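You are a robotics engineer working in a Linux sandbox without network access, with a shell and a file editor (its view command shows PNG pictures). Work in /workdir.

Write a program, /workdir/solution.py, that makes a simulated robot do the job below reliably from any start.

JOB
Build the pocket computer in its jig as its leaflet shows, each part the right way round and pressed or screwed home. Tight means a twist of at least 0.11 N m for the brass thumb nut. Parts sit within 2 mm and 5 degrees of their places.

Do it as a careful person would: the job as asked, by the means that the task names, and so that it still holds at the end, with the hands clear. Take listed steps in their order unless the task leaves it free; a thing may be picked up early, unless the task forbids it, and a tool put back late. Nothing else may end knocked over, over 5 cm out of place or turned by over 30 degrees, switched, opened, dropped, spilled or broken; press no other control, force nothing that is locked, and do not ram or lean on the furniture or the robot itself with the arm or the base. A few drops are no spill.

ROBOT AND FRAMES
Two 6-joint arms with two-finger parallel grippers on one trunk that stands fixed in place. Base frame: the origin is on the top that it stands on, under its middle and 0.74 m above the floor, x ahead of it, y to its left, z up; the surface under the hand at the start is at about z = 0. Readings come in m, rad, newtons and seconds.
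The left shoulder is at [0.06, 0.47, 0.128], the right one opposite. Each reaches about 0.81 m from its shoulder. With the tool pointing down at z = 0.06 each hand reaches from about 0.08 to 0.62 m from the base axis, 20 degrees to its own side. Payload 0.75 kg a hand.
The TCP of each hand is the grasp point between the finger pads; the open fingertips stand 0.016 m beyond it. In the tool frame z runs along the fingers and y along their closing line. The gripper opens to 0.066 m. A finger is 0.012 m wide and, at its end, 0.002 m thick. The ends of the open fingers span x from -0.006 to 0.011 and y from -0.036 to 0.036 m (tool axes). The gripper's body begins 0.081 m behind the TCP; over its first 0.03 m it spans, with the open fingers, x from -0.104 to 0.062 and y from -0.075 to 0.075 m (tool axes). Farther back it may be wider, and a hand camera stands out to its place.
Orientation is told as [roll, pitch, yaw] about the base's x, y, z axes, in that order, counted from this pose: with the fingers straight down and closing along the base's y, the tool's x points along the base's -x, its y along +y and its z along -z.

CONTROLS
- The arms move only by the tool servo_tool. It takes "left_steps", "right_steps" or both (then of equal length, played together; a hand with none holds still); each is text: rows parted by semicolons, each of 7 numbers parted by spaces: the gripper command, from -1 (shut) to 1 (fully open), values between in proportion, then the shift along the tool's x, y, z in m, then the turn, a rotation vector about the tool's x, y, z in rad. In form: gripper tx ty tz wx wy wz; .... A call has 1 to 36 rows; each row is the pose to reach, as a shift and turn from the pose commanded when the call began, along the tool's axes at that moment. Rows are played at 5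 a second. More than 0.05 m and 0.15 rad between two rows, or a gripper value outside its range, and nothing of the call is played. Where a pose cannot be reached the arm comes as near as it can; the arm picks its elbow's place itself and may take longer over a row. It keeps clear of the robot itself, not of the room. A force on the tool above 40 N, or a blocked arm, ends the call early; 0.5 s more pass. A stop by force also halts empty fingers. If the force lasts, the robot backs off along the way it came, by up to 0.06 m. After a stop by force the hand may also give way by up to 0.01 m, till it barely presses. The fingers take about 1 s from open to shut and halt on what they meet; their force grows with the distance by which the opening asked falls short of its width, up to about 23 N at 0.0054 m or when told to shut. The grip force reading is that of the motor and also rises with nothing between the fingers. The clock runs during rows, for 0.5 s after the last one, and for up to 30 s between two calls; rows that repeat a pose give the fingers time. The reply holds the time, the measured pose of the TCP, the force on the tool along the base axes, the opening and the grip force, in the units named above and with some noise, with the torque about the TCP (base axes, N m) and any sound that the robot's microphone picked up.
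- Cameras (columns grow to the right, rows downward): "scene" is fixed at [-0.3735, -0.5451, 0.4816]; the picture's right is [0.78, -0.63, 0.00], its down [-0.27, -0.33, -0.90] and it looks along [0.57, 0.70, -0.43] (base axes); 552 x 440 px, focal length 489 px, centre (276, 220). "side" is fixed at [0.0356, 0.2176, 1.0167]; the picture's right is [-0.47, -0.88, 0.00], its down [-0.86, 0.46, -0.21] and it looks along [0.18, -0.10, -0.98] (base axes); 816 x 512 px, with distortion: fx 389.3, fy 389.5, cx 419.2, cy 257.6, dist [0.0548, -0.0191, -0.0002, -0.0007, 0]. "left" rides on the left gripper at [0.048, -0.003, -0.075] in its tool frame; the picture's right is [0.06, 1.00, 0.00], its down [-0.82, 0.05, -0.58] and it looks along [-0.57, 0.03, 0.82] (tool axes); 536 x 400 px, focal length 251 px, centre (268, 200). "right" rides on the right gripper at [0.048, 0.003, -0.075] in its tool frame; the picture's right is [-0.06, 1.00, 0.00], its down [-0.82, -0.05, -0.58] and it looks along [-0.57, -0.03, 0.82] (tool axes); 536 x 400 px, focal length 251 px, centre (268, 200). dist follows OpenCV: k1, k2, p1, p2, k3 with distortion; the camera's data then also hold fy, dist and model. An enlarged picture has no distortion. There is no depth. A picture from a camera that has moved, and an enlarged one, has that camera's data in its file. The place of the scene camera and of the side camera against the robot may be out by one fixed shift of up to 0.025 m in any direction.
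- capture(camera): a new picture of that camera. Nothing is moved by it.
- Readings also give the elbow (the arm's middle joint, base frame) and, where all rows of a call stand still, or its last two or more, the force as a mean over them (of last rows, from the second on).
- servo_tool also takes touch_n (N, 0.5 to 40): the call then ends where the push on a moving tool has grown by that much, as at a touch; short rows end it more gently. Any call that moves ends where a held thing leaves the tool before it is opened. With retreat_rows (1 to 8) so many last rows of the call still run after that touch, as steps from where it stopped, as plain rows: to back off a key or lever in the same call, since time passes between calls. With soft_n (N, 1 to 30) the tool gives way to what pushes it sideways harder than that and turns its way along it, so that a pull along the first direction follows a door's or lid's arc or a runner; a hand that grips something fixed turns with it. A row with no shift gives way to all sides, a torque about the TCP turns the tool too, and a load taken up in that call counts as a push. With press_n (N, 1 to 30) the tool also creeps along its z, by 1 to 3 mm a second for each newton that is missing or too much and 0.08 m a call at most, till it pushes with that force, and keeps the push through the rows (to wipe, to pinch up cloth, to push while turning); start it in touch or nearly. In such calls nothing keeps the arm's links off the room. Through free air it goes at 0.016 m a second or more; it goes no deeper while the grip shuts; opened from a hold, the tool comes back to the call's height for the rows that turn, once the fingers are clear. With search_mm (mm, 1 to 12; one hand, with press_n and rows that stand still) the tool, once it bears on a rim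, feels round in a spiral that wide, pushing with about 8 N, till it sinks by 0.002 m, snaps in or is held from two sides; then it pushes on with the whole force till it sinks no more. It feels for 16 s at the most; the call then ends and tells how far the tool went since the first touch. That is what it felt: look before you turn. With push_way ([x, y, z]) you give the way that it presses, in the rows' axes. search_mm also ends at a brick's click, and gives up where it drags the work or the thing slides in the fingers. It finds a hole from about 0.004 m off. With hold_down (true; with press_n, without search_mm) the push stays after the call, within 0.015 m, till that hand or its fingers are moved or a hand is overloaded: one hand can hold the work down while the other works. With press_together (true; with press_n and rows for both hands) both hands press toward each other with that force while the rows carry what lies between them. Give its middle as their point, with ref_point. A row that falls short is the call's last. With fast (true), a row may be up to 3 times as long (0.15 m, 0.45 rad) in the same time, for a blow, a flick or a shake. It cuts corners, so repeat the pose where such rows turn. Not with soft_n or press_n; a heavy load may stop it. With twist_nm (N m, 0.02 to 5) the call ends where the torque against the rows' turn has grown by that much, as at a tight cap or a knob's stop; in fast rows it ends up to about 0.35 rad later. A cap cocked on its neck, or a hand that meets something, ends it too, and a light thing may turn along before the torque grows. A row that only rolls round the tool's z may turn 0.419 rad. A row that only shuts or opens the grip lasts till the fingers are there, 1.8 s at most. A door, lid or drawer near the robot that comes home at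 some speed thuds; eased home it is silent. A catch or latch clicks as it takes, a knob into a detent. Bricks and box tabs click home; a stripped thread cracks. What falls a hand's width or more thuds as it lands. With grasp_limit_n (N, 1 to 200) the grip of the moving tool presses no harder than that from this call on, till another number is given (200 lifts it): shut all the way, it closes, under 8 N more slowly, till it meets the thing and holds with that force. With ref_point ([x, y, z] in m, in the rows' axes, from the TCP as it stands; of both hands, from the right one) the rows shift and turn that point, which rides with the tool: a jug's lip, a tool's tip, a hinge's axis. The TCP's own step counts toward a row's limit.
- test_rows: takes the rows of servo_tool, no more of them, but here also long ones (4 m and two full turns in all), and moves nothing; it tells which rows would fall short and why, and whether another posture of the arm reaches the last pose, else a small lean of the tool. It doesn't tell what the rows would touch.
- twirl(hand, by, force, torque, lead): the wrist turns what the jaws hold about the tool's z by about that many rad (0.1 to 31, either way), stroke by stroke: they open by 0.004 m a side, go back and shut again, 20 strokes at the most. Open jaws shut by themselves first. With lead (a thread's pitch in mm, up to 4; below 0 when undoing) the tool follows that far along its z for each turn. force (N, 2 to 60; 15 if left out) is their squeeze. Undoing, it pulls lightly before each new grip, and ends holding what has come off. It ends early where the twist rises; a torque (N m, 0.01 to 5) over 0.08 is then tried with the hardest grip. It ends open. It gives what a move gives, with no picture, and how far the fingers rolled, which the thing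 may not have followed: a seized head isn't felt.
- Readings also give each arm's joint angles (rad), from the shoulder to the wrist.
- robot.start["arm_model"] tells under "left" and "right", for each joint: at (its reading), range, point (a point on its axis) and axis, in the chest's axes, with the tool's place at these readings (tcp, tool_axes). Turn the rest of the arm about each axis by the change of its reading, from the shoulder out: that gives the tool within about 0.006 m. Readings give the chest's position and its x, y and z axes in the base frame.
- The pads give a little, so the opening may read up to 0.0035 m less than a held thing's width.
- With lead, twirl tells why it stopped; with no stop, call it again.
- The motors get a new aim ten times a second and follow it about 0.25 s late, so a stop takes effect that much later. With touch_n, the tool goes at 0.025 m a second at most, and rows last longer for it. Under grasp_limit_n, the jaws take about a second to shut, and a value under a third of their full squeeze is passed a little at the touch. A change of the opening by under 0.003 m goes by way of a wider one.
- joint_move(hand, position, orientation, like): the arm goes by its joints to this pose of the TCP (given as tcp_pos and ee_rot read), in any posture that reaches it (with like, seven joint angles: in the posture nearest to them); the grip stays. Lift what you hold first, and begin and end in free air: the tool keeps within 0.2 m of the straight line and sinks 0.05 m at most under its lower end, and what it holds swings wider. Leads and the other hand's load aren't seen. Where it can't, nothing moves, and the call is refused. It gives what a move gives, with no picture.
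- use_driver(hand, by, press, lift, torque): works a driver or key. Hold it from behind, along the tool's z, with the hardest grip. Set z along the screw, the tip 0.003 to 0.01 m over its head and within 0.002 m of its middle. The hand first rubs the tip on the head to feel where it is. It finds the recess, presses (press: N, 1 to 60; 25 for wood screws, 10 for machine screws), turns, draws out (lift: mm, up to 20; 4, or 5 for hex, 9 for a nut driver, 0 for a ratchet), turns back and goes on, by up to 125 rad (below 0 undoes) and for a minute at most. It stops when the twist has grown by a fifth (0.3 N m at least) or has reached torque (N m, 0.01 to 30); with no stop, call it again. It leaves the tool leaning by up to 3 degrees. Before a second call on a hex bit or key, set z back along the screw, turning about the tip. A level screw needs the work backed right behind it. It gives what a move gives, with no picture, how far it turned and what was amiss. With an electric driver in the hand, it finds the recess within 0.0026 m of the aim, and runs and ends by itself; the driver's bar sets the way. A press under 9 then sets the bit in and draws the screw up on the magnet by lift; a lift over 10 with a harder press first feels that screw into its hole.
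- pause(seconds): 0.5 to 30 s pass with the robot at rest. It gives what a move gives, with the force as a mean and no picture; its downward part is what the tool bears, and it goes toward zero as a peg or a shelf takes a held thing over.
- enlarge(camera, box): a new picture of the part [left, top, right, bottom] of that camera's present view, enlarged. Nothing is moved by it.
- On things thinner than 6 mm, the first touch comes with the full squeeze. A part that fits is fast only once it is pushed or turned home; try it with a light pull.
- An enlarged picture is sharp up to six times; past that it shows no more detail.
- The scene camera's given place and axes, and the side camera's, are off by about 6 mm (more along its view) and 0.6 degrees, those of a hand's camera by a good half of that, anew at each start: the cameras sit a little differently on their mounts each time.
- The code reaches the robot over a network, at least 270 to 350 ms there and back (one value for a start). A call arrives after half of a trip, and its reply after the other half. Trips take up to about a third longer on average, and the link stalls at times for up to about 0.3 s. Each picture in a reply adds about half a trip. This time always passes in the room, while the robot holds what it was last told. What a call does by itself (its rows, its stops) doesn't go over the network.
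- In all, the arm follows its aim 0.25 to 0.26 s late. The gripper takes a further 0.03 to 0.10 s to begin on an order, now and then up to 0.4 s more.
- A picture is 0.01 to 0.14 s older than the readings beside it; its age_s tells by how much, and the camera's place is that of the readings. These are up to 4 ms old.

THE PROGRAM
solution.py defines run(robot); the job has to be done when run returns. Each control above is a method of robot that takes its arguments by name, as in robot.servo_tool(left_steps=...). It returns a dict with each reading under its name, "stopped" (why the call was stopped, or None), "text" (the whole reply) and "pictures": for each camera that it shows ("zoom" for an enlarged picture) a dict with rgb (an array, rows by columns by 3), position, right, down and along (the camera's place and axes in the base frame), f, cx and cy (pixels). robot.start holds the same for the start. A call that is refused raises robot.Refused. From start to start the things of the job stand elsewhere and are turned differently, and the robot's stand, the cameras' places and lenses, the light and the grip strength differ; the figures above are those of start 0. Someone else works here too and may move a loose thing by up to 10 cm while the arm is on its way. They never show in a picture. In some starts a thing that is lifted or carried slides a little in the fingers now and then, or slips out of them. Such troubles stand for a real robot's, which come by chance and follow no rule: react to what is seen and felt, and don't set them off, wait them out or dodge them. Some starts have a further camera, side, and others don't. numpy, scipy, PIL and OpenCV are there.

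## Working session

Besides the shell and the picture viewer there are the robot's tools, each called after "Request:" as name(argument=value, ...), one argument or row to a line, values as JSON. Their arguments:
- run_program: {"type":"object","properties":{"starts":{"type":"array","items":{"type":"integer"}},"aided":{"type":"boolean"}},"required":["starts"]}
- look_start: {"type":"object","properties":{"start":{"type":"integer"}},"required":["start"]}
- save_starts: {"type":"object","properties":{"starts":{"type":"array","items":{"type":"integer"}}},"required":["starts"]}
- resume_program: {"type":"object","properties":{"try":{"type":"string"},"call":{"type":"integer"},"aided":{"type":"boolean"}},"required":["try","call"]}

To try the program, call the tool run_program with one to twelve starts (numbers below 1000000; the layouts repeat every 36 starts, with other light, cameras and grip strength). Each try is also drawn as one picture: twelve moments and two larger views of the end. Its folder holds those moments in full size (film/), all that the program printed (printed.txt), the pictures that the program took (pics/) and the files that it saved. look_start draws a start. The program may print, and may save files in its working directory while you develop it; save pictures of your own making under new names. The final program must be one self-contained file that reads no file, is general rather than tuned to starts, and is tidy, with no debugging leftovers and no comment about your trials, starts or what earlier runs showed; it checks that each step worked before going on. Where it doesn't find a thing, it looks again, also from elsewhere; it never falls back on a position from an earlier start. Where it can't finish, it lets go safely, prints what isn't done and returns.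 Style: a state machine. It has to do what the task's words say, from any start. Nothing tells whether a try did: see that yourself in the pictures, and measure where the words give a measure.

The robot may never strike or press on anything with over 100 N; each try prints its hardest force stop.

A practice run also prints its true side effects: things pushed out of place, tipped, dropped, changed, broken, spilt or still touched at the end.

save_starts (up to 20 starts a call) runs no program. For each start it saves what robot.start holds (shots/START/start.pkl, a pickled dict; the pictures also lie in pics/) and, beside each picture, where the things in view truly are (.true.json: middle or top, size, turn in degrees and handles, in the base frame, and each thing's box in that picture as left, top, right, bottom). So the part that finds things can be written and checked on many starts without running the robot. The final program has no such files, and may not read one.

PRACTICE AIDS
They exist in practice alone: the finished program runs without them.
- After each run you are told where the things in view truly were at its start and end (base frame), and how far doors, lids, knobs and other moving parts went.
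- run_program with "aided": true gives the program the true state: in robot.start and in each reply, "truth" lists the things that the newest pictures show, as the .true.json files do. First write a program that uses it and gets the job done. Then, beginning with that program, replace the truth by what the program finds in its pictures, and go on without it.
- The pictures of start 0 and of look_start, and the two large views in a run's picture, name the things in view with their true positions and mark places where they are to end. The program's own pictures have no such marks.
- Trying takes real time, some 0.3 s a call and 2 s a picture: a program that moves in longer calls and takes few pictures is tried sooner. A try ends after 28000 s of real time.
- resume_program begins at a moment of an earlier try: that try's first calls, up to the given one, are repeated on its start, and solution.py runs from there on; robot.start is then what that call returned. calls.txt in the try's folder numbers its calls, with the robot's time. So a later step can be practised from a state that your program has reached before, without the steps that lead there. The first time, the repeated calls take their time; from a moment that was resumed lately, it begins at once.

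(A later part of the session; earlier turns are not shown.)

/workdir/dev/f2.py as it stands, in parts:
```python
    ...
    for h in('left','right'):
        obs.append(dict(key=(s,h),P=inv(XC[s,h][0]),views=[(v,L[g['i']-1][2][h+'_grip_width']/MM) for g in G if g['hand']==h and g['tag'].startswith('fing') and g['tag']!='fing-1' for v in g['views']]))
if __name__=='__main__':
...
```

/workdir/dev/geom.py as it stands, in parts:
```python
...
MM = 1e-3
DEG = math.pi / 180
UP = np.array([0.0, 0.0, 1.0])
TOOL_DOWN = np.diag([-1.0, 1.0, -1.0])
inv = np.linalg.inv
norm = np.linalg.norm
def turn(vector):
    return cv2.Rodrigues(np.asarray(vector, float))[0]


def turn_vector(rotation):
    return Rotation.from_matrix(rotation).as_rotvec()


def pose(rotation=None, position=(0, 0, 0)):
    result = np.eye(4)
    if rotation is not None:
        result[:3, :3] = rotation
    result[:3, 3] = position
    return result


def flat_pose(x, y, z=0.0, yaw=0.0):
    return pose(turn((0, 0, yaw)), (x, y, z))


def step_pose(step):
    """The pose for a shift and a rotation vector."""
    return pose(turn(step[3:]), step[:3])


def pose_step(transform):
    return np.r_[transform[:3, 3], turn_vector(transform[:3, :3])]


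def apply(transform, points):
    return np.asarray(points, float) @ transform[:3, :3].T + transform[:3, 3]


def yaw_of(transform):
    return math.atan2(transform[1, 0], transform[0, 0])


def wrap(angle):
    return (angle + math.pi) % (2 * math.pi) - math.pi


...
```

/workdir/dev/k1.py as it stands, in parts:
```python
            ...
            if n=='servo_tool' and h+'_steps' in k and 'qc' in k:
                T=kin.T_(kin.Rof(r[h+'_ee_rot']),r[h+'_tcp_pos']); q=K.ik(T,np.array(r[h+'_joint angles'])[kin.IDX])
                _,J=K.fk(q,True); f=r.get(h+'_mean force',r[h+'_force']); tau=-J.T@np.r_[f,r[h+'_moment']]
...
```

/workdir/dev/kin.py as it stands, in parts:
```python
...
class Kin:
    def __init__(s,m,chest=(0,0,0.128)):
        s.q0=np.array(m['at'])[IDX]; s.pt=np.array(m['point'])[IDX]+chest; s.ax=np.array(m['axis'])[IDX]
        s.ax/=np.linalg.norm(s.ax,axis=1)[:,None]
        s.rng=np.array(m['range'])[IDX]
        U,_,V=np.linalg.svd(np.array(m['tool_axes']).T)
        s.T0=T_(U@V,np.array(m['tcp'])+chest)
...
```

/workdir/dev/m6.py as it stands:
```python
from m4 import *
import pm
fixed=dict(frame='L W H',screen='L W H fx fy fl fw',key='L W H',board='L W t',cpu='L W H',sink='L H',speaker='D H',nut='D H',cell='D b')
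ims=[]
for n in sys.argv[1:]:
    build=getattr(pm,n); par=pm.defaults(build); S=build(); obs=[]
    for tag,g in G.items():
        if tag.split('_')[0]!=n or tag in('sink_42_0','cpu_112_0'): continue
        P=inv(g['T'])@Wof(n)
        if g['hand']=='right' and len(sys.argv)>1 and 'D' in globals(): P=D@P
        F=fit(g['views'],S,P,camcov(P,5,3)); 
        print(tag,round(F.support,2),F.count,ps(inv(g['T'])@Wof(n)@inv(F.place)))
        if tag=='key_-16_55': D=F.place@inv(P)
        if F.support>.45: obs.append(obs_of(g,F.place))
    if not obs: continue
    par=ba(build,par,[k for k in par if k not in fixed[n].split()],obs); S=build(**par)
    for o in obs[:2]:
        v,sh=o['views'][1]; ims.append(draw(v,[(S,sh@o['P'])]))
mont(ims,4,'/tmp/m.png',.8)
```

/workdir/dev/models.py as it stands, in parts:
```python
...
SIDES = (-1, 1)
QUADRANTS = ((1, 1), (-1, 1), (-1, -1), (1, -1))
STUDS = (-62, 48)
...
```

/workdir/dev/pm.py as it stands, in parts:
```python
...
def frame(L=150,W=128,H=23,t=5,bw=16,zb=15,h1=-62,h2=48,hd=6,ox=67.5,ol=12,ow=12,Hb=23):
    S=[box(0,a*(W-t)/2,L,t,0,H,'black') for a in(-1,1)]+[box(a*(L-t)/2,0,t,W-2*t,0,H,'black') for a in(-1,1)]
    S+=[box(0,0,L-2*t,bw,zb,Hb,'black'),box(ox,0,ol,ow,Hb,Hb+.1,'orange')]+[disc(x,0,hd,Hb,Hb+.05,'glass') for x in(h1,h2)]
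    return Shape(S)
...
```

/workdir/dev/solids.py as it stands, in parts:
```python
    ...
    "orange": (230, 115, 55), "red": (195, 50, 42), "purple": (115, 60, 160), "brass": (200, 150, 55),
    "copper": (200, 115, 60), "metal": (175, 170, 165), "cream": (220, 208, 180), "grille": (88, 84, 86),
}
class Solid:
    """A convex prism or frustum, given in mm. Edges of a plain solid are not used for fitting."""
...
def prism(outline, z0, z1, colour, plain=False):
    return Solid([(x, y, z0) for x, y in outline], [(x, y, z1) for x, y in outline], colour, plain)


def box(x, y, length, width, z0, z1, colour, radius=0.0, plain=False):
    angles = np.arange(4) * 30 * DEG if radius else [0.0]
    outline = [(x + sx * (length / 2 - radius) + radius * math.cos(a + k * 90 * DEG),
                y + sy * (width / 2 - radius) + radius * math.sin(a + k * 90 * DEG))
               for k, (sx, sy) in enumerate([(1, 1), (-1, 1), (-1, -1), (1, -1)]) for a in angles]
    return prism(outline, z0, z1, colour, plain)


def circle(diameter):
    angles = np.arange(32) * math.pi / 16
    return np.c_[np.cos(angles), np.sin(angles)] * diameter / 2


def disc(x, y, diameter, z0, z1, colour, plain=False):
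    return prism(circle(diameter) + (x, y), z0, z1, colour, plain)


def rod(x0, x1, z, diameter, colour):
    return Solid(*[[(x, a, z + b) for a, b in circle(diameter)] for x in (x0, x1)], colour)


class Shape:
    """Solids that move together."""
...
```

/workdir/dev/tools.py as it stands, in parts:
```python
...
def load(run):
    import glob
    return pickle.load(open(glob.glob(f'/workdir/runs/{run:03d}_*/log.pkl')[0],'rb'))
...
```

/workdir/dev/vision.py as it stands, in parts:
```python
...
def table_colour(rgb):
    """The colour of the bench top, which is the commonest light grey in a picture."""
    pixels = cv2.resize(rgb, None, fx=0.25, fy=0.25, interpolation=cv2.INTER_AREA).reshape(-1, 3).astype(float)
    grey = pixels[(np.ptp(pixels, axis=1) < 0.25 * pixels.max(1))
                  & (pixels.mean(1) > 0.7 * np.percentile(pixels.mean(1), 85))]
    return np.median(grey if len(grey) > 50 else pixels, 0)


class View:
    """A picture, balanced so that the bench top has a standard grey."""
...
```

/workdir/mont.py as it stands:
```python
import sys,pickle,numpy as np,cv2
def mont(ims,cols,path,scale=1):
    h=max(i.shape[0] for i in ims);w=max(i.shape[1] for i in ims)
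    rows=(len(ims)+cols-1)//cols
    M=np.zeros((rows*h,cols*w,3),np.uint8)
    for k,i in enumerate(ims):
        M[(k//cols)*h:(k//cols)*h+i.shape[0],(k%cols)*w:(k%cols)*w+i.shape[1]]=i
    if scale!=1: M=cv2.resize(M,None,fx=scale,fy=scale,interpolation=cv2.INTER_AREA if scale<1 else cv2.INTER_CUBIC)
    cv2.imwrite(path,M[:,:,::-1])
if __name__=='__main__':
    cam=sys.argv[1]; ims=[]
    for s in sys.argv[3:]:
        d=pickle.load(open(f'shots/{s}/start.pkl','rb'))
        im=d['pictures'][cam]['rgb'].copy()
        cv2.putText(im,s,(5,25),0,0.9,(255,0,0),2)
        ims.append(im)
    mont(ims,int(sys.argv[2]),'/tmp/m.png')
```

View /tmp/m.png

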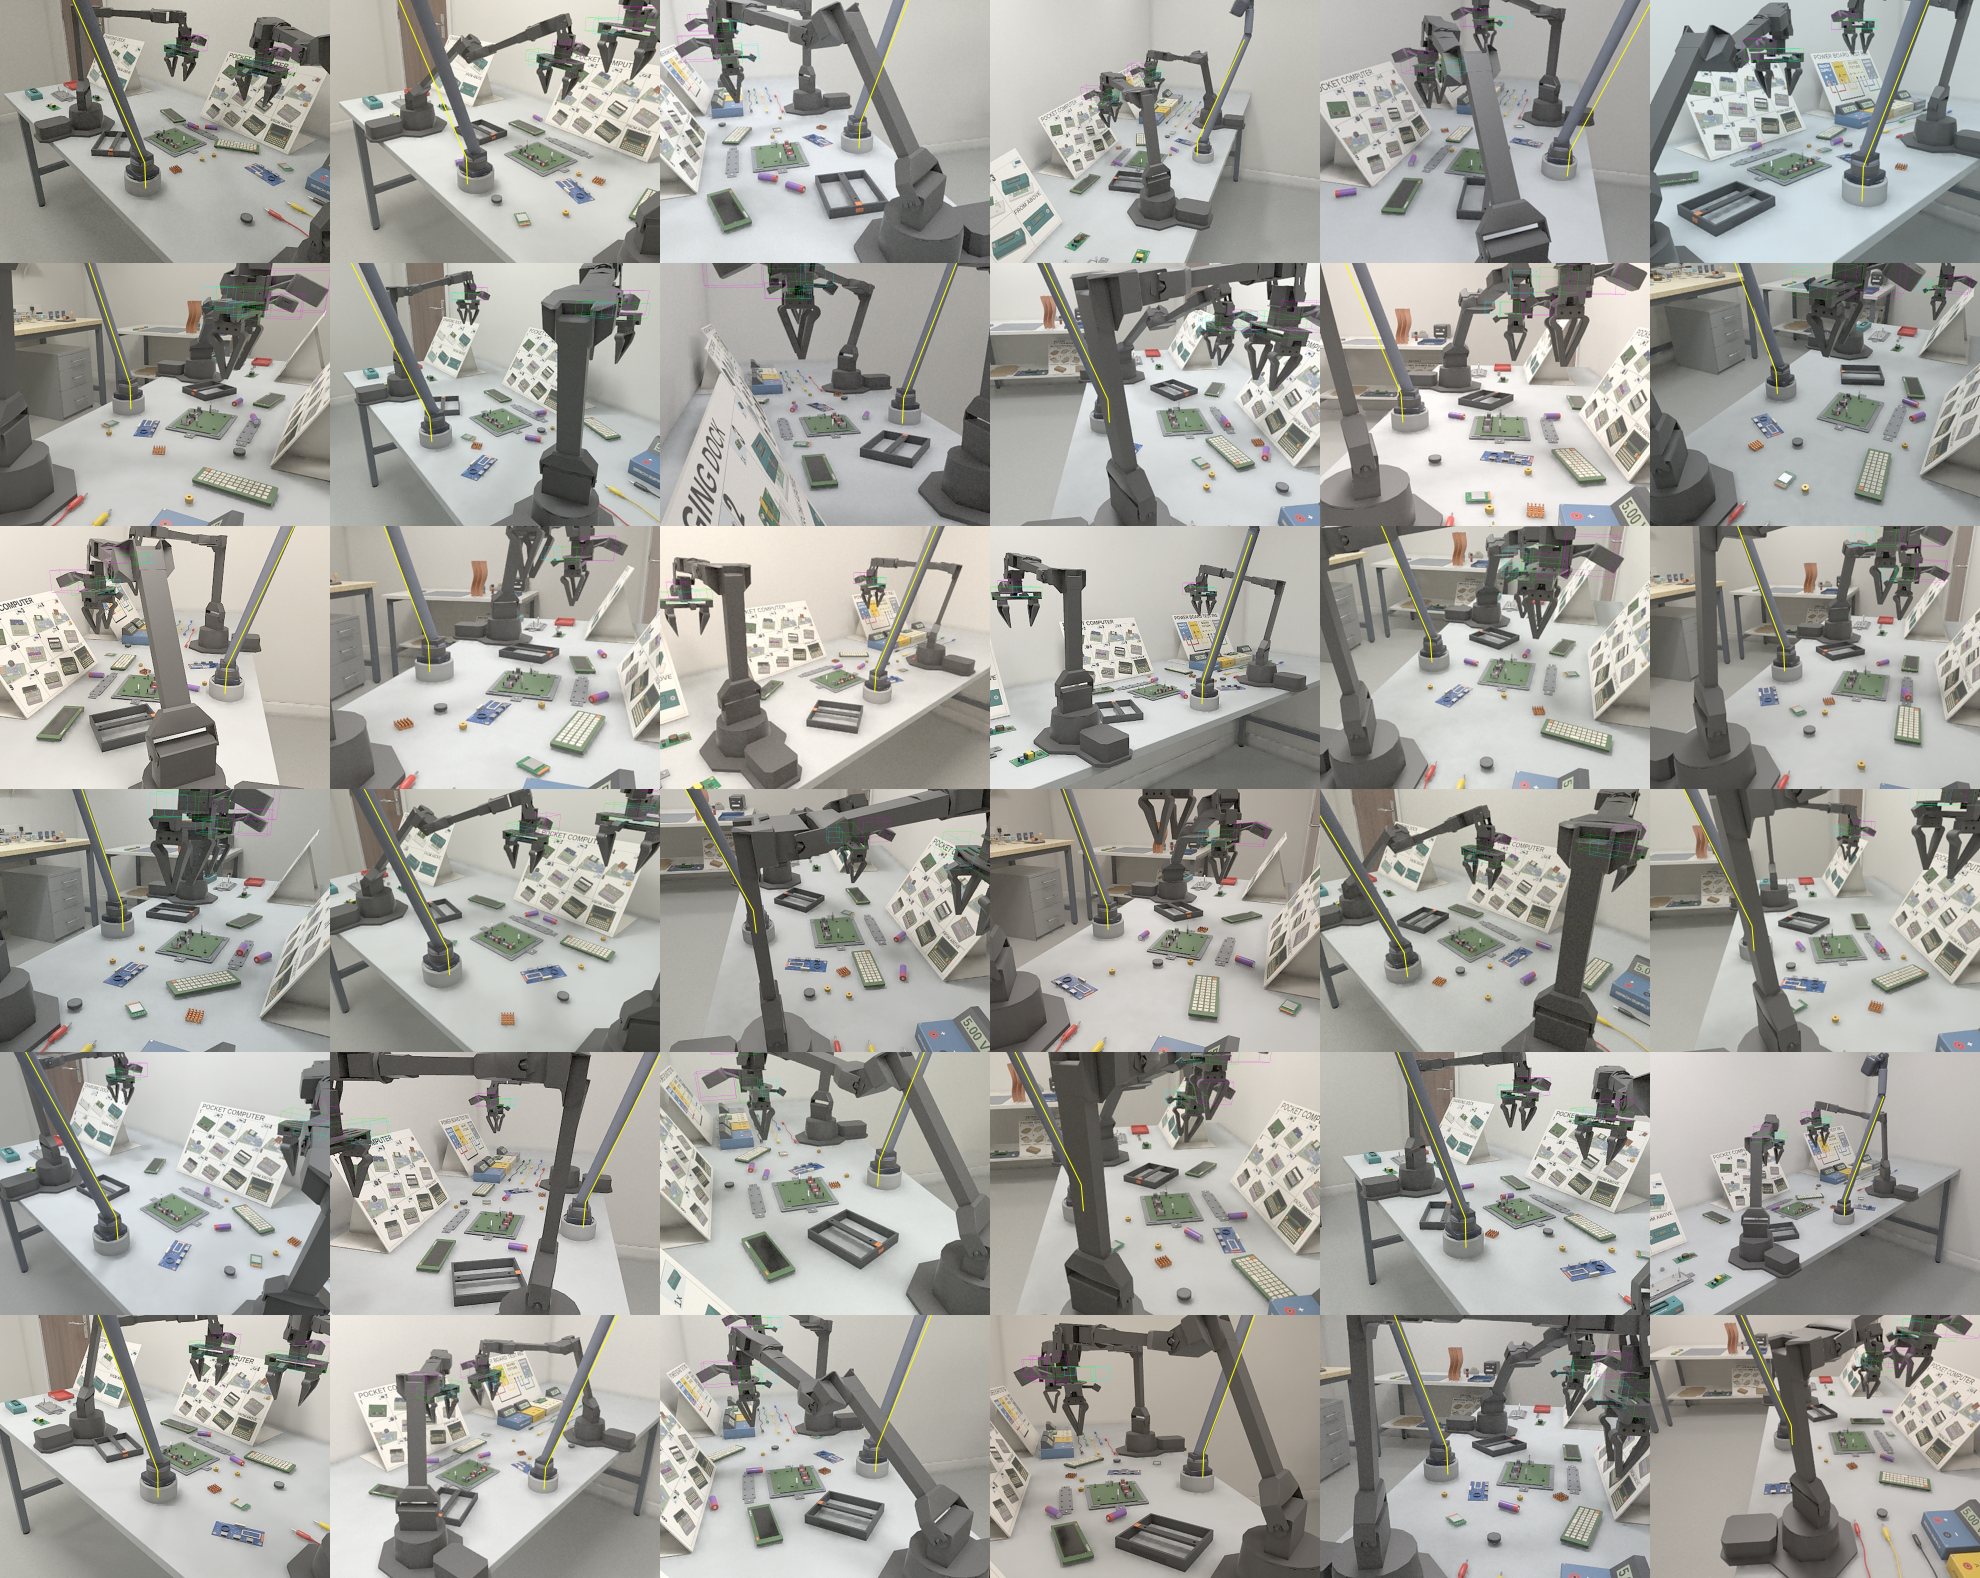

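View /tmp/m2.png

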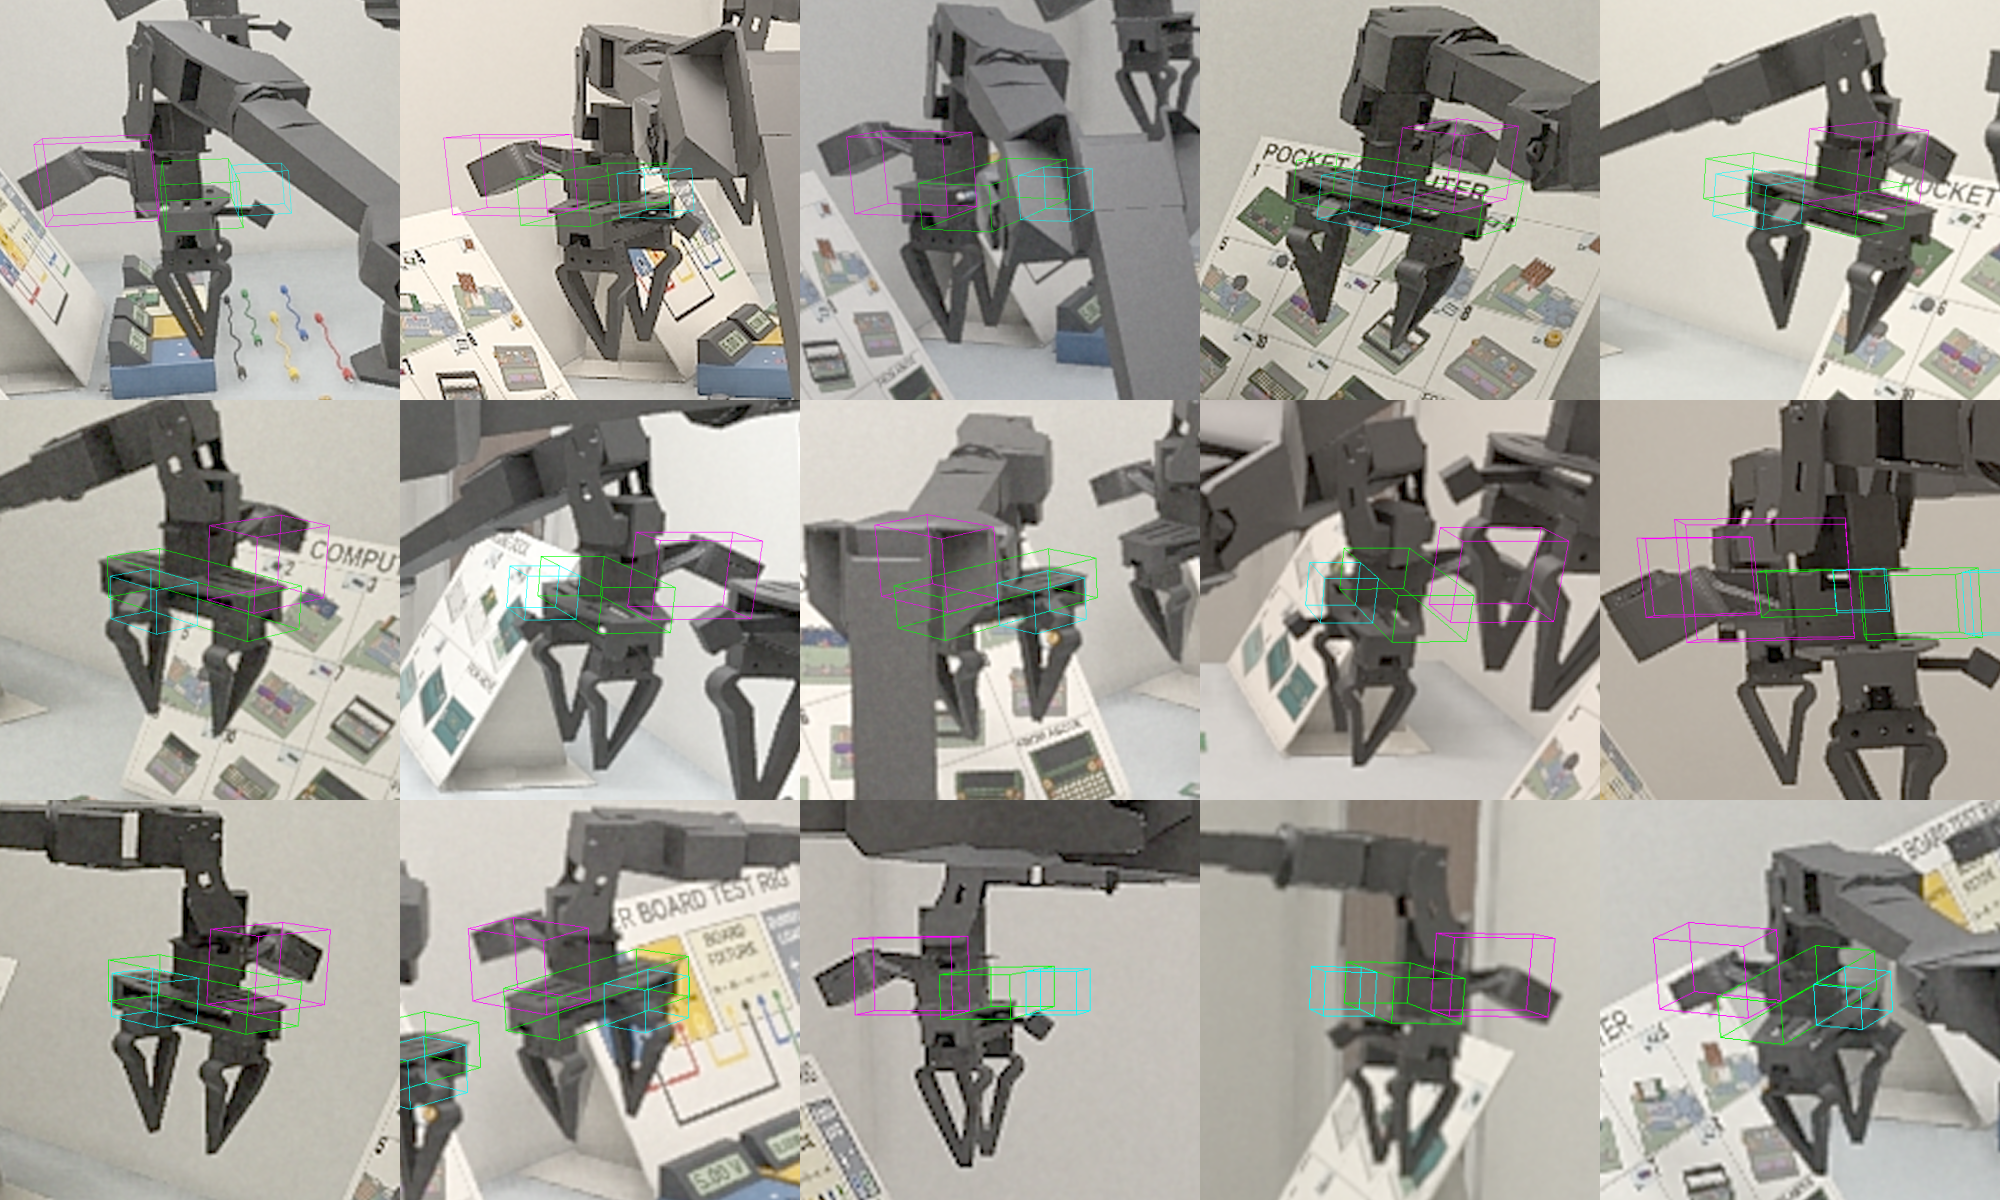

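```bash
cd /workdir
python3 - <<'E'
import json,glob,pickle,numpy as np
for s in range(36):
    T={}
    for f in glob.glob(f'shots/{s}/pics/*.true.json'):
        for t in json.load(open(f))['things']: T[t['name']]=t
    d=pickle.load(open(f'shots/{s}/start.pkl','rb'))
    t=T.get('pocket computer leaflet')
    if s%2==0: print(s,t and (t['centre'],t['size'],t['yaw']),d['left_tcp_pos'],d['right_tcp_pos'],d['arm_model']['right']['point'][1],d['chest position'], round(d['pictures']['left']['f']),d['pictures']['left']['rgb'].shape)
print(d['arm_model']['right']['axis'], {k:v for k,v in d['pictures']['left'].items() if k!='rgb'})
print({k:t['size'] for k,t in T.items()})
E
cd dev; python3 m6.py board cpu screen key frame 2>&1 | grep -v '^[a-z]*_' | cut -c1-900
```

```text
0 ([0.572, 0.048, 0.133], [0.42, 0.193, 0.265], -92.0) [0.3402, 0.2429, 0.2111] [0.3359, -0.1026, 0.209] [0.06, -0.47, 0.0] [0.0001, -0.0001, 0.1281] 251 (400, 536, 3)
2 ([0.554, -0.045, 0.133], [0.42, 0.193, 0.265], -88.0) [0.3468, 0.0635, 0.2087] [0.3789, -0.3516, 0.2532] [0.06, -0.47, 0.0] [0.0001, 0.0001, 0.128] 251 (400, 536, 3)
4 ([0.574, 0.002, 0.133], [0.42, 0.193, 0.265], -89.0) [0.3474, 0.0543, 0.2089] [0.2733, -0.2251, 0.316] [0.06, -0.47, 0.0] [-0.0001, -0.0001, 0.1279] 251 (400, 536, 3)
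6 ([0.552, 0.036, 0.133], [0.42, 0.193, 0.265], -90.0) [0.351, 0.025, 0.2083] [0.4032, -0.3085, 0.2439] [0.06, -0.47, 0.0] [-0.0001, -0.0002, 0.1278] 251 (400, 536, 3)
8 None [0.3963, 0.4695, 0.2908] [0.2786, -0.3742, 0.2975] [0.06, -0.47, 0.0] [-0.0003, -0.0001, 0.1278] 251 (400, 536, 3)
10 ([0.581, -0.077, 0.133], [0.42, 0.193, 0.265], -88.0) [0.2877, -0.0051, 0.2082] [0.3433, -0.3473, 0.2523] [0.06, -0.47, 0.0] [0.0, -0.0001, 0.128] 251 (400, 536, 3)
12 ([0.572, 0.026, 0.133], [0.42, 0.193, 0.265], -92.0) [0.343, 0.078, 0.209] [0.3273, -0.2602, 0.2643] [0.06, -0.47, 0.0] [0.0, 0.0001, 0.128] 251 (400, 536, 3)
14 None [0.3953, 0.4687, 0.243] [0.3341, -0.3652, 0.2504] [0.06, -0.47, 0.0] [0.0001, 0.0, 0.128] 251 (400, 536, 3)
16 ([0.587, 0.022, 0.133], [0.42, 0.193, 0.265], -90.0) [0.2873, 0.0079, 0.2086] [0.3537, -0.3336, 0.2856] [0.06, -0.47, 0.0] [0.0001, 0.0001, 0.1282] 251 (400, 536, 3)
18 ([0.563, -0.057, 0.133], [0.42, 0.193, 0.265], -91.0) [0.2869, 0.0142, 0.2087] [0.3414, -0.3206, 0.2519] [0.06, -0.47, 0.0] [-0.0001, -0.0, 0.128] 251 (400, 536, 3)
20 ([0.562, -0.067, 0.133], [0.42, 0.193, 0.265], -87.0) [0.2872, -0.01, 0.2079] [0.3997, -0.4338, 0.2788] [0.06, -0.47, 0.0] [-0.0001, -0.0001, 0.128] 251 (400, 536, 3)
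22 ([0.565, 0.081, 0.133], [0.42, 0.193, 0.265], -86.0) [0.2873, -0.0079, 0.2079] [0.3934, -0.3396, 0.2676] [0.06, -0.47, 0.0] [0.0002, -0.0, 0.1281] 251 (400, 536, 3)
24 None [0.3953, 0.4704, 0.2631] [0.2624, -0.3725, 0.2711] [0.06, -0.47, 0.0] [0.0001, 0.0, 0.1279] 251 (400, 536, 3)
26 ([0.585, -0.042, 0.133], [0.42, 0.193, 0.265], -90.0) [0.3475, 0.0558, 0.2086] [0.3229, -0.3284, 0.2748] [0.06, -0.47, 0.0] [0.0, -0.0001, 0.128] 251 (400, 536, 3)
28 ([0.578, 0.156, 0.133], [0.42, 0.193, 0.265], -87.0) [0.2965, 0.193, 0.2571] [0.3404, -0.0847, 0.2096] [0.06, -0.47, 0.0] [0.0, 0.0001, 0.128] 251 (400, 536, 3)
30 ([0.527, 0.204, 0.133], [0.42, 0.193, 0.265], -92.0) [0.3281, 0.13, 0.2314] [0.3118, -0.1659, 0.2414] [0.06, -0.47, 0.0] [-0.0, -0.0, 0.1279] 251 (400, 536, 3)
32 ([0.577, 0.052, 0.133], [0.42, 0.193, 0.265], -92.0) [0.3514, 0.0258, 0.2083] [0.2942, -0.2975, 0.3344] [0.06, -0.47, 0.0] [0.0002, -0.0001, 0.1281] 251 (400, 536, 3)
34 ([0.549, 0.045, 0.133], [0.42, 0.193, 0.265], -89.0) [0.3507, 0.031, 0.2081] [0.412, -0.3471, 0.2113] [0.06, -0.47, 0.0] [-0.0, 0.0003, 0.1279] 251 (400, 536, 3)
[[0.0, 0.0, 1.0], [-0.5939, 0.8046, 0.0], [0.0, 0.0, 0.0], [-0.5939, 0.8046, 0.0], [0.758, 0.5595, 0.3352], [-0.5937, 0.8047, -0.0005], [-0.0148, -0.0115, -0.9998]] {'position': array([ 0.2394, -0.0109,  0.2827]), 'right': array([-0.0515,  0.9986,  0.0176]), 'down': array([0.8227, 0.0324, 0.5676]), 'along': array([ 0.5662,  0.0438, -0.8231]), 'f': 250.7, 'cx': 268.0, 'cy': 200.0, 'age_s': 0.039}
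{'main board': [0.112, 0.05, 0.009], 'round speaker': [0.028, 0.028, 0.012], 'middle frame': [0.15, 0.128, 0.023], 'processor module': [0.044, 0.03, 0.008], 'copper heat sink': [0.028, 0.028, 0.01], 'lithium cell': [0.05, 0.018, 0.018], 'brass thumb nut': [0.015, 0.015, 0.011], 'screen unit': [0.15, 0.056, 0.012], 'keyboard unit': [0.15, 0.056, 0.013], 'back shell': [0.15, 0.128, 0.036], 'pocket computer leaflet': [0.42, 0.193, 0.265], 'yellow banana plug': [0.011, 0.011, 0.046], 'red banana plug': [0.011, 0.011, 0.046], 'black banana plug': [0.011, 0.011, 0.046]}
support 0.95 rms 0.173
H=9.10(0.06), p1=-28.15(0.08), p2=-0.07(0.08), p3=28.02(0.07), pl=13.64(0.07), pl2=15.55(0.11), py=20.70(0.04), pw=9.03(0.05), sx=-28.08(0.05), sy=-2.97(0.04), sl=40.73(0.09), sw=18.72(0.05), st=2.07(0.04), zs=4.66(0.04), rx=30.04(0.06), ry=-2.94(0.05), ro=21.26(0.07), ri=16.97(0.08), zr=5.47(0.06), cx=-0.04(0.09), cl=24.00(0.13), cy=-22.49(0.05), cw=4.94(0.06), zc=9.27(0.07), ox=-53.08(0.05), oy=-2.97(0.09), ol=4.17(0.07), ow=24.25(0.18), hx=50.04(0.06), hy=18.16(0.06), hd=7.42(0.08)
support 0.88 rms 0.097
z0=3.32(0.59), zt=4.71(0.57), lx=0.13(0.89), ll=22.18(0.50), lw=21.87(0.15), ox=-20.00(0.19), ol=4.49(0.30), ow=24.18(0.17)
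support 0.89 rms 0.235
z0=2.02(0.04), gl=124.58(0.09), gw=42.14(0.06), gy=2.10(0.03), gx=0.02(0.05), ox=57.39(0.11), oy=-23.59(0.07), ol=10.39(0.20), ow=3.44(0.12)
support 0.84 rms 0.144
z0=4.81(0.08), zt=11.03(0.03), px=11.12(0.01), py=11.63(0.01), kb=9.16(0.03), kt=8.03(0.02), x0=0.60(0.06), y0=0.06(0.02)
support 0.93 rms 0.175
t=4.81(0.02), bw=15.94(0.06), zb=17.51(0.09), h1=-61.96(0.16), h2=47.90(0.12), hd=5.85(0.13), ox=67.84(0.68), ol=11.83(1.34), ow=12.44(0.15), Hb=22.83(0.06)
```

```bash
cd /workdir/dev && cat >> models.py <<'E'


def board_shape():
    solids = [box(0, 0, 112, 50, 0, 2, "blue", 2), box(0, -22.5, 24, 5, 2, 9.1, "cream"),
              box(-53, -3, 4.1, 24.1, 2, 2.1, "orange")]
    for x, length in ((-28, 13.7), (0, 15.6), (28, 13.7)):
        solids += [box(x, 20.7, length, 9, 8.8, 9.1, "metal"), box(x, 20.7, length, 9, 2, 8.8, "grille", plain=True)]
    for a in SIDES:
        solids += [box(-28, -3 + 8.33 * a, 40.7, 2.05, 2, 4.7, "cream"), disc(50 * a, 18, 7.4, 2, 2.05, "brass"),
                   box(-28 + 19.33 * a, -3, 2.05, 14.6, 2, 4.7, "cream")]
    outer, inner = circle(21.2)[::2] + (30, -3), circle(17)[::2] + (30, -3)
    return Shape(solids + [prism([outer[k - 1], outer[k], inner[k], inner[k - 1]], 2, 5.5, "black") for k in range(16)])


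def processor_shape():
    return Shape([box(0, 0, 44, 30, 3, 4.8, "pcb", 1.5), box(0, 0, 36, 14, 0, 3, "black", plain=True),
                  box(0, 0, 24, 24, 4.8, 7, "pcb", plain=True), box(0, 0, 22, 22, 7, 8, "metal"),
                  box(-20, 0, 4.2, 24.1, 4.8, 4.9, "orange")])


def sink_shape():
    return Shape([box(0, 0, 28, 28, 0, 4, "copper")]
                 + [box(6.25 * a, 6.25 * b, 3, 3, 4, 10, "copper") for a in range(-2, 3) for b in range(-2, 3)])


def speaker_shape():
    return Shape([disc(0, 0, 28, 5, 12, "black"), disc(0, 0, 16, 0, 5, "black"),
                  disc(0, 0, 24, 12, 12.3, "grille", plain=True)])


def cell_shape():
    return Shape([rod(-24.5, 15.2, 9, 18, "purple"), rod(15.2, 24, 9, 18, "red")])


def frame_shape():
    solids = [box(0, 0, 140.4, 16, 17.5, 23, "black"), box(68, 0, 12, 12.2, 23, 23.1, "orange")]
    for a in SIDES:
        solids += [box(0, 61.6 * a, 150, 4.8, 0, 23, "black"), box(72.6 * a, 0, 4.8, 118.4, 0, 23, "black")]
    return Shape(solids + [disc(x, 0, 5.9, 23, 23.05, "glass") for x in STUDS])


def nut_shape():
    return Shape([disc(0, 0, 15, 0, 11, "brass"), disc(0, 0, 5.55, 11, 11.05, "glass")])


def screen_shape():
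    return Shape([box(0, 0, 150, 56, 4, 12, "green", 2.5), box(0, 0, 138, 44, 0, 4, "black", plain=True),
                  box(0, 2.1, 124.6, 42.1, 12, 12.1, "glass"), box(57.4, -23.6, 10.3, 3.4, 12, 12.1, "orange")])


def keyboard_shape():
    solids = [box(0, 0, 150, 56, 4.8, 11, "green", 2.5), box(0, 0, 138, 44, 0, 4.8, "black", plain=True)]
    for row in range(4):
        for column in range(12):
            if (row, column) != (0, 6):
                extra = 11.12 * ((row, column) == (0, 5))
                x, y = 0.6 + (column - 5.5) * 11.12 + extra / 2, (row - 1.5) * 11.63
                rings = [[(x + a * (size + extra) / 2, y + b * size / 2, z) for a, b in QUADRANTS]
                         for size, z in ((9.15, 11), (8, 13))]
                solids.append(Solid(*rings, "orange" if (row, column) == (3, 0) else "cream"))
    return Shape(solids)


def leaflet_shape():
    """The leaning leaflet; its foot runs along x."""
    return Shape([Solid(*[[(210 * a, y + 2 * b + 2, z) for a, b in QUADRANTS] for y, z in ((0, 0), (153, 265))],
                        "paper")])


def finger_shape(opening):
    """Both fingers in the tool's frame."""
    solids = []
    for side in SIDES:
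        def section(x0, x1, y0, y1, z):
            return [(x, side * (opening / MM / 2 + y), z) for x, y in ((x0, y0), (x1, y0), (x1, y1), (x0, y1))]
        middle = section(-11.1, 14.0, 2.6, 14.6, -12)
        solids += [Solid(section(-1.3, 8.7, -0.1, 1.65, 16), middle, "finger"),
                   Solid(middle, section(-28, 23, 7, 37, -60), "finger", plain=True),
                   Solid(section(0, 27, 5, 36, -36), section(-20, 30, 7, 40, -70), "finger", plain=True)]
    return Shape(solids)
E
sed -i 's/"grille": (88, 84, 86),/"grille": (88, 84, 86),\n    "paper": (215, 208, 195),/' solids.py
cat > arm.py <<'E'
from models import *
from vision import *

# ---------------------------------------------------------------------------- arms

JOINTS = [0, 1, 3, 4, 5, 6]
OPEN = 0.066
FINGERTIP = np.array([3.7, 0.0, 16.0]) * MM


def nearest_rotation(matrix):
    left, _, right = np.linalg.svd(matrix)
    return left @ right


def camera_pose(picture):
    return pose(nearest_rotation(np.c_[picture["right"], picture["down"], picture["along"]]), picture["position"])


def reported_pose(reply, hand):
    rotation = Rotation.from_euler("xyz", reply[hand + "_ee_rot"]).as_matrix()
    return pose(rotation @ TOOL_DOWN, reply[hand + "_tcp_pos"])


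class Chain:
    """The kinematics of one arm, as its motors tell them."""

    def __init__(self, model, chest):
        self.rest, self.limits = np.array(model["at"])[JOINTS], np.array(model["range"])[JOINTS]
        self.points = np.array(model["point"])[JOINTS] + chest
        self.axes = np.array(model["axis"])[JOINTS]
        self.axes /= norm(self.axes, axis=1, keepdims=True)
        self.tool = pose(nearest_rotation(np.transpose(model["tool_axes"])), np.array(model["tcp"]) + chest)

    def forward(self, angles):
        """The tool's pose, and a point and the axis of each joint."""
        rotation, shift, points, axes = np.eye(3), np.zeros(3), [], []
        for point, axis, change in zip(self.points, self.axes, angles - self.rest):
            points.append(rotation @ point + shift)
            axes.append(rotation @ axis)
            rotation = rotation @ turn(axis * change)
            shift = points[-1] - rotation @ point
        return pose(rotation, shift) @ self.tool, np.array(points), np.array(axes)

    def solve(self, target, seed=None):
        """The joint angles for a pose, with the elbow up; None if it is out of reach."""
        if seed is None:
            wrist = apply(target @ inv(self.tool), self.points[4]) - self.points[0]
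            wrist_at_rest = self.points[4] - self.points[0]
            swing = wrap(math.atan2(wrist[1], wrist[0]) - math.atan2(wrist_at_rest[1], wrist_at_rest[0]))
            roll = wrap(yaw_of(target) - yaw_of(self.tool) - swing)
            seed = self.rest + np.r_[swing * np.sign(self.axes[0, 2]), 0, 0, 0, 0, roll * np.sign(self.axes[5, 2])]
        angles = np.array(seed, float)
        for _ in range(20):
            tool, points, axes = self.forward(angles)
            miss = np.r_[target[:3, 3] - tool[:3, 3], turn_vector(target[:3, :3] @ tool[:3, :3].T)]
            if abs(miss).max() < 1e-6:
                return np.r_[angles[:5], wrap(angles[5])]
            jacobian = np.c_[np.cross(axes, tool[:3, 3] - points), axes].T
            change = np.linalg.solve(jacobian.T @ jacobian + 1e-7 * np.eye(6), jacobian.T @ miss)
            angles += change * min(1.0, 0.5 / abs(change).max())
        return None


class Arm:
    """One arm with its camera. Poses are true ones in the base frame; postures are joint readings."""

    def __init__(self, robot, hand):
        self.robot, self.hand, self.side = robot, hand, 1 if hand == "left" else -1
        start = robot.start
        self.chain = Chain(start["arm_model"][hand], np.round(start["chest position"], 3))
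        self.given_mount = inv(reported_pose(start, hand)) @ camera_pose(start["pictures"][hand])
        self.errors = np.zeros(15)      # of the joints' zeros (6), the camera's mount (6) and the arm's foot (3)
        self.slack = np.array([[0, 0, 0, 0, 0, 0], [4, 13, 9, 2.5, 3, 5]]).T * 1e-3     # bias and friction
        self.slack_covariance = np.array([np.diag([0.3 * band, 0.3 * band]) ** 2 for band in self.slack[:, 1]])
        self.grip, self.command = 1.0, None
        self.read(start)

    # -- where things are

    def tool(self, posture=None):
        posture = self.posture if posture is None else posture
        return pose(None, self.errors[12:]) @ self.chain.forward(posture + self.errors[:6])[0]

    def mount(self):
        return step_pose(self.errors[6:12]) @ self.given_mount

    def solve(self, target):
        """The posture that puts the tool at a pose; None if there is no comfortable one."""
        angles = self.chain.solve(pose(None, -self.errors[12:]) @ target)
        if angles is None:
            return None
        posture = angles - self.errors[:6]
        low, high = self.chain.limits.T + np.outer((1, -1), (0.05, 0.05, 0.3, 1.5, 0.05, 0.05))
        return posture if (posture > low).all() and (posture < high).all() and posture[4] > 0.3 else None

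    def read(self, reply):
        self.reply, self.opening = reply, reply[self.hand + "_grip_width"]
        self.locate(reported_pose(reply, self.hand), np.array(reply[self.hand + "_joint angles"])[JOINTS])

    def locate(self, reported, near):
        posture = self.chain.solve(reported, near)
        self.posture = near if posture is None else posture

    def look(self):
        picture = self.robot.capture(camera=self.hand)["pictures"][self.hand]
        self.locate(camera_pose(picture) @ inv(self.given_mount), self.posture)
        view = View(picture, table_colour(picture["rgb"]))
        view.posture, view.place = self.posture, self.tool() @ self.mount()
        view.fingers = (finger_shape(self.opening), inv(self.mount()))
        return view

    # -- moving

    def bias(self, posture):
        """What the command must be ahead of the posture for the joints to rest there."""
        points = self.chain.forward(posture)[1]
        radial = np.cross(self.chain.forward(posture)[2][1], UP)
        elbow, wrist = (points[[2, 4]] - points[1]) @ radial
        return self.slack[:, 0] - np.array([0, 0.033 * wrist + 0.020 * elbow, 0.035 * (wrist - elbow), 0, 0, 0])

    def rebase(self):
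        """Gives the arm a known command, near where it is."""
        target = self.chain.forward(self.posture + self.bias(self.posture))[0]
        self.read(self.robot.joint_move(
            hand=self.hand, position=target[:3, 3].tolist(), like=np.insert(self.posture, 2, 0).tolist(),
            orientation=Rotation.from_matrix(target[:3, :3] @ TOOL_DOWN).as_euler("xyz").tolist()))
        self.command = None if self.reply["stopped"] else target

    def play(self, commands, **options):
        """Plays commanded poses as rows. False if the robot stopped early."""
        for first in range(0, len(commands), 36):
            part = commands[first:first + 36]
            rows = ";".join(" ".join(f"{value:.6f}" for value in (self.grip, *pose_step(inv(self.command) @ target)))
                            for target in part)
            self.read(self.robot.servo_tool(**{self.hand + "_steps": rows}, **options))
            self.command = part[-1]
            if self.reply["stopped"]:
                return False
        return True

    def glide(self, waypoints, pace=1.0):
        """Moves through postures, leading each joint by its friction, and leaves the joints free of strain."""
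        corners = [self.posture] + list(waypoints)
        path = np.vstack([np.linspace(a, b, 8, endpoint=False) for a, b in zip(corners, corners[1:])] + corners[-1:])
        tools = [self.chain.forward(posture)[0] for posture in path]
        steps = np.array([pose_step(inv(a) @ b) for a, b in zip(tools, tools[1:])])
        effort = np.r_[0, np.cumsum(np.maximum(norm(steps[:, :3], axis=1) / 0.04, norm(steps[:, 3:], axis=1) / 0.13))]
        speeds = [1.0]
        while sum(speeds) * pace < effort[-1]:
            count = len(speeds) + 1
            speeds = [min(1.0, 0.4 * (k + 1), 0.2 * 2.0 ** min(count - 1 - k, 3)) for k in range(count)]
        marks = np.r_[0, np.cumsum(speeds)] / sum(speeds) * effort[-1]
        postures = np.array([np.interp(marks, effort, column) for column in path.T]).T
        commands, lean = [], np.zeros(6)
        for before, posture in zip(postures, postures[1:]):
            lean = np.where(abs(posture - before) > 1e-5, np.sign(posture - before), lean)
            commands.append(posture + self.bias(posture) + lean * self.slack[:, 1])
        commands += [commands[-1]] * self.dwell + [postures[-1] + self.bias(postures[-1])]
        if not self.play([self.chain.forward(command)[0] for command in commands]):
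            return False
        self.learn(postures[-1] - self.posture, lean, abs(postures[-1] - postures[0]))
        return True

    dwell = 2

    def learn(self, shortfall, lean, travel):
        """Updates each moved joint's bias and friction from how far it fell short."""
        for joint in np.flatnonzero(lean):
            covariance, band = self.slack_covariance[joint], self.slack[joint, 1]
            covariance += np.diag([0.15 * band, 0.05 * band]) ** 2 * (1 + min(travel[joint] / 0.05, 4))
            effect = np.array([1.0, lean[joint]])
            noise = (0.5e-3 + min(0.05 * travel[joint], 4e-3)) ** 2
            gain = covariance @ effect / (effect @ covariance @ effect + noise)
            self.slack[joint] += gain * np.clip(shortfall[joint], -0.01, 0.01)
            self.slack[joint, 1] = max(self.slack[joint, 1], 1e-3)
            covariance -= np.outer(gain, effect @ covariance)

    def trim(self, target, tilt=0.6 * DEG):
        """A posture that brings the fingertips to a pose, sparing waist and elbow if a slight tilt will do."""
        tool, points, axes = self.chain.forward(self.posture + self.errors[:6])
        tip = apply(tool, FINGERTIP)
        miss = np.r_[apply(target, FINGERTIP) - tip - self.errors[12:], turn_vector(target[:3, :3] @ tool[:3, :3].T)]
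        jacobian = np.c_[np.cross(axes, tip - points), axes].T
        weight = np.array([1, 1, 1, 0.01, 0.01, 0.05])
        for free in ([1, 3, 4, 5], [0, 1, 3, 4, 5], [1, 2, 3, 4, 5], [0, 1, 2, 3, 4, 5]):
            change = np.zeros(6)
            change[free] = np.linalg.lstsq(jacobian[:, free] * weight[:, None], miss * weight, rcond=None)[0]
            if norm((miss - jacobian @ change)[3:5]) < tilt:
                break
        return self.posture + change * (abs(change) * norm(jacobian[:3], axis=0) + 0.06 * abs(change) > 0.08 * MM)
E
cat > t1.py <<'E'
from tools import *
from arm import *
d=pickle.load(open('/workdir/shots/26/start.pkl','rb'))
class R: start=d
rows=pickle.load(open('/tmp/rows.pkl','rb'))
for h,idx in(('left',[0,2,4]),('right',[1,3,5])):
    A=Arm(R,h); Rr=np.vstack([rows[i] for i in idx]); F=[]
    for r in Rr:
        T,p,a=A.chain.forward(r[18:]); rad=np.cross(a[1],UP); F.append(np.r_[(p[[2,4]]-p[1])@rad,(T[:3,3]-p[4])@rad])
    F=np.array(F); print(F[:3])
    for j in (1,2,4):
        m=Rr[:,12+j]!=0; M=np.c_[F[m],Rr[m,12+j]]; x=np.linalg.lstsq(M,Rr[m,j],rcond=None)[0]; print(h,j,x,np.std(Rr[m,j]-M@x))
    t=time.time()
    for x,y,yaw in((.245,0,0),(.1,-.36,1),(.5,-.25,2),(.3,.05,-1),(.3,.1,-1)):
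        print(A.solve(flat_pose(x,-y*A.side,.03,yaw)@pose(TOOL_DOWN)))
    print(time.time()-t)
E
python3 t1.py
```

```text
[[0.11 0.4  0.01]
 [0.14 0.42 0.02]
 [0.03 0.32 0.06]]
left 1 [-22.77 -32.73 -39.91  11.35] 5.2331970978925
left 2 [  1.4  -21.69 -87.56   8.57] 8.632632736516626
left 4 [ 43.04 -15.19  71.06   2.86] 5.326027468023402
[1.2  0.63 1.3  0.   1.21 1.19]
None
[0.46 0.58 1.38 0.   1.17 2.46]
[1.14 0.92 0.76 0.   1.46 0.14]
None
0.006267070770263672
[[ 0.18  0.47  0.02]
 [ 0.07  0.37  0.03]
 [ 0.16  0.46 -0.01]]
right 1 [-38.33 -24.77 -24.52  11.96] 4.1347076827709595
right 2 [  4.39 -23.49 -41.42   8.1 ] 6.664402524513218
right 4 [ 35.01 -12.74   5.09   2.16] 4.550398629960938
[1.2  0.63 1.3  0.   1.21 1.19]
None
[ 0.46  0.58  1.38 -0.    1.17 -1.54]
[1.14 0.92 0.76 0.   1.46 2.14]
None
0.006256580352783203
```

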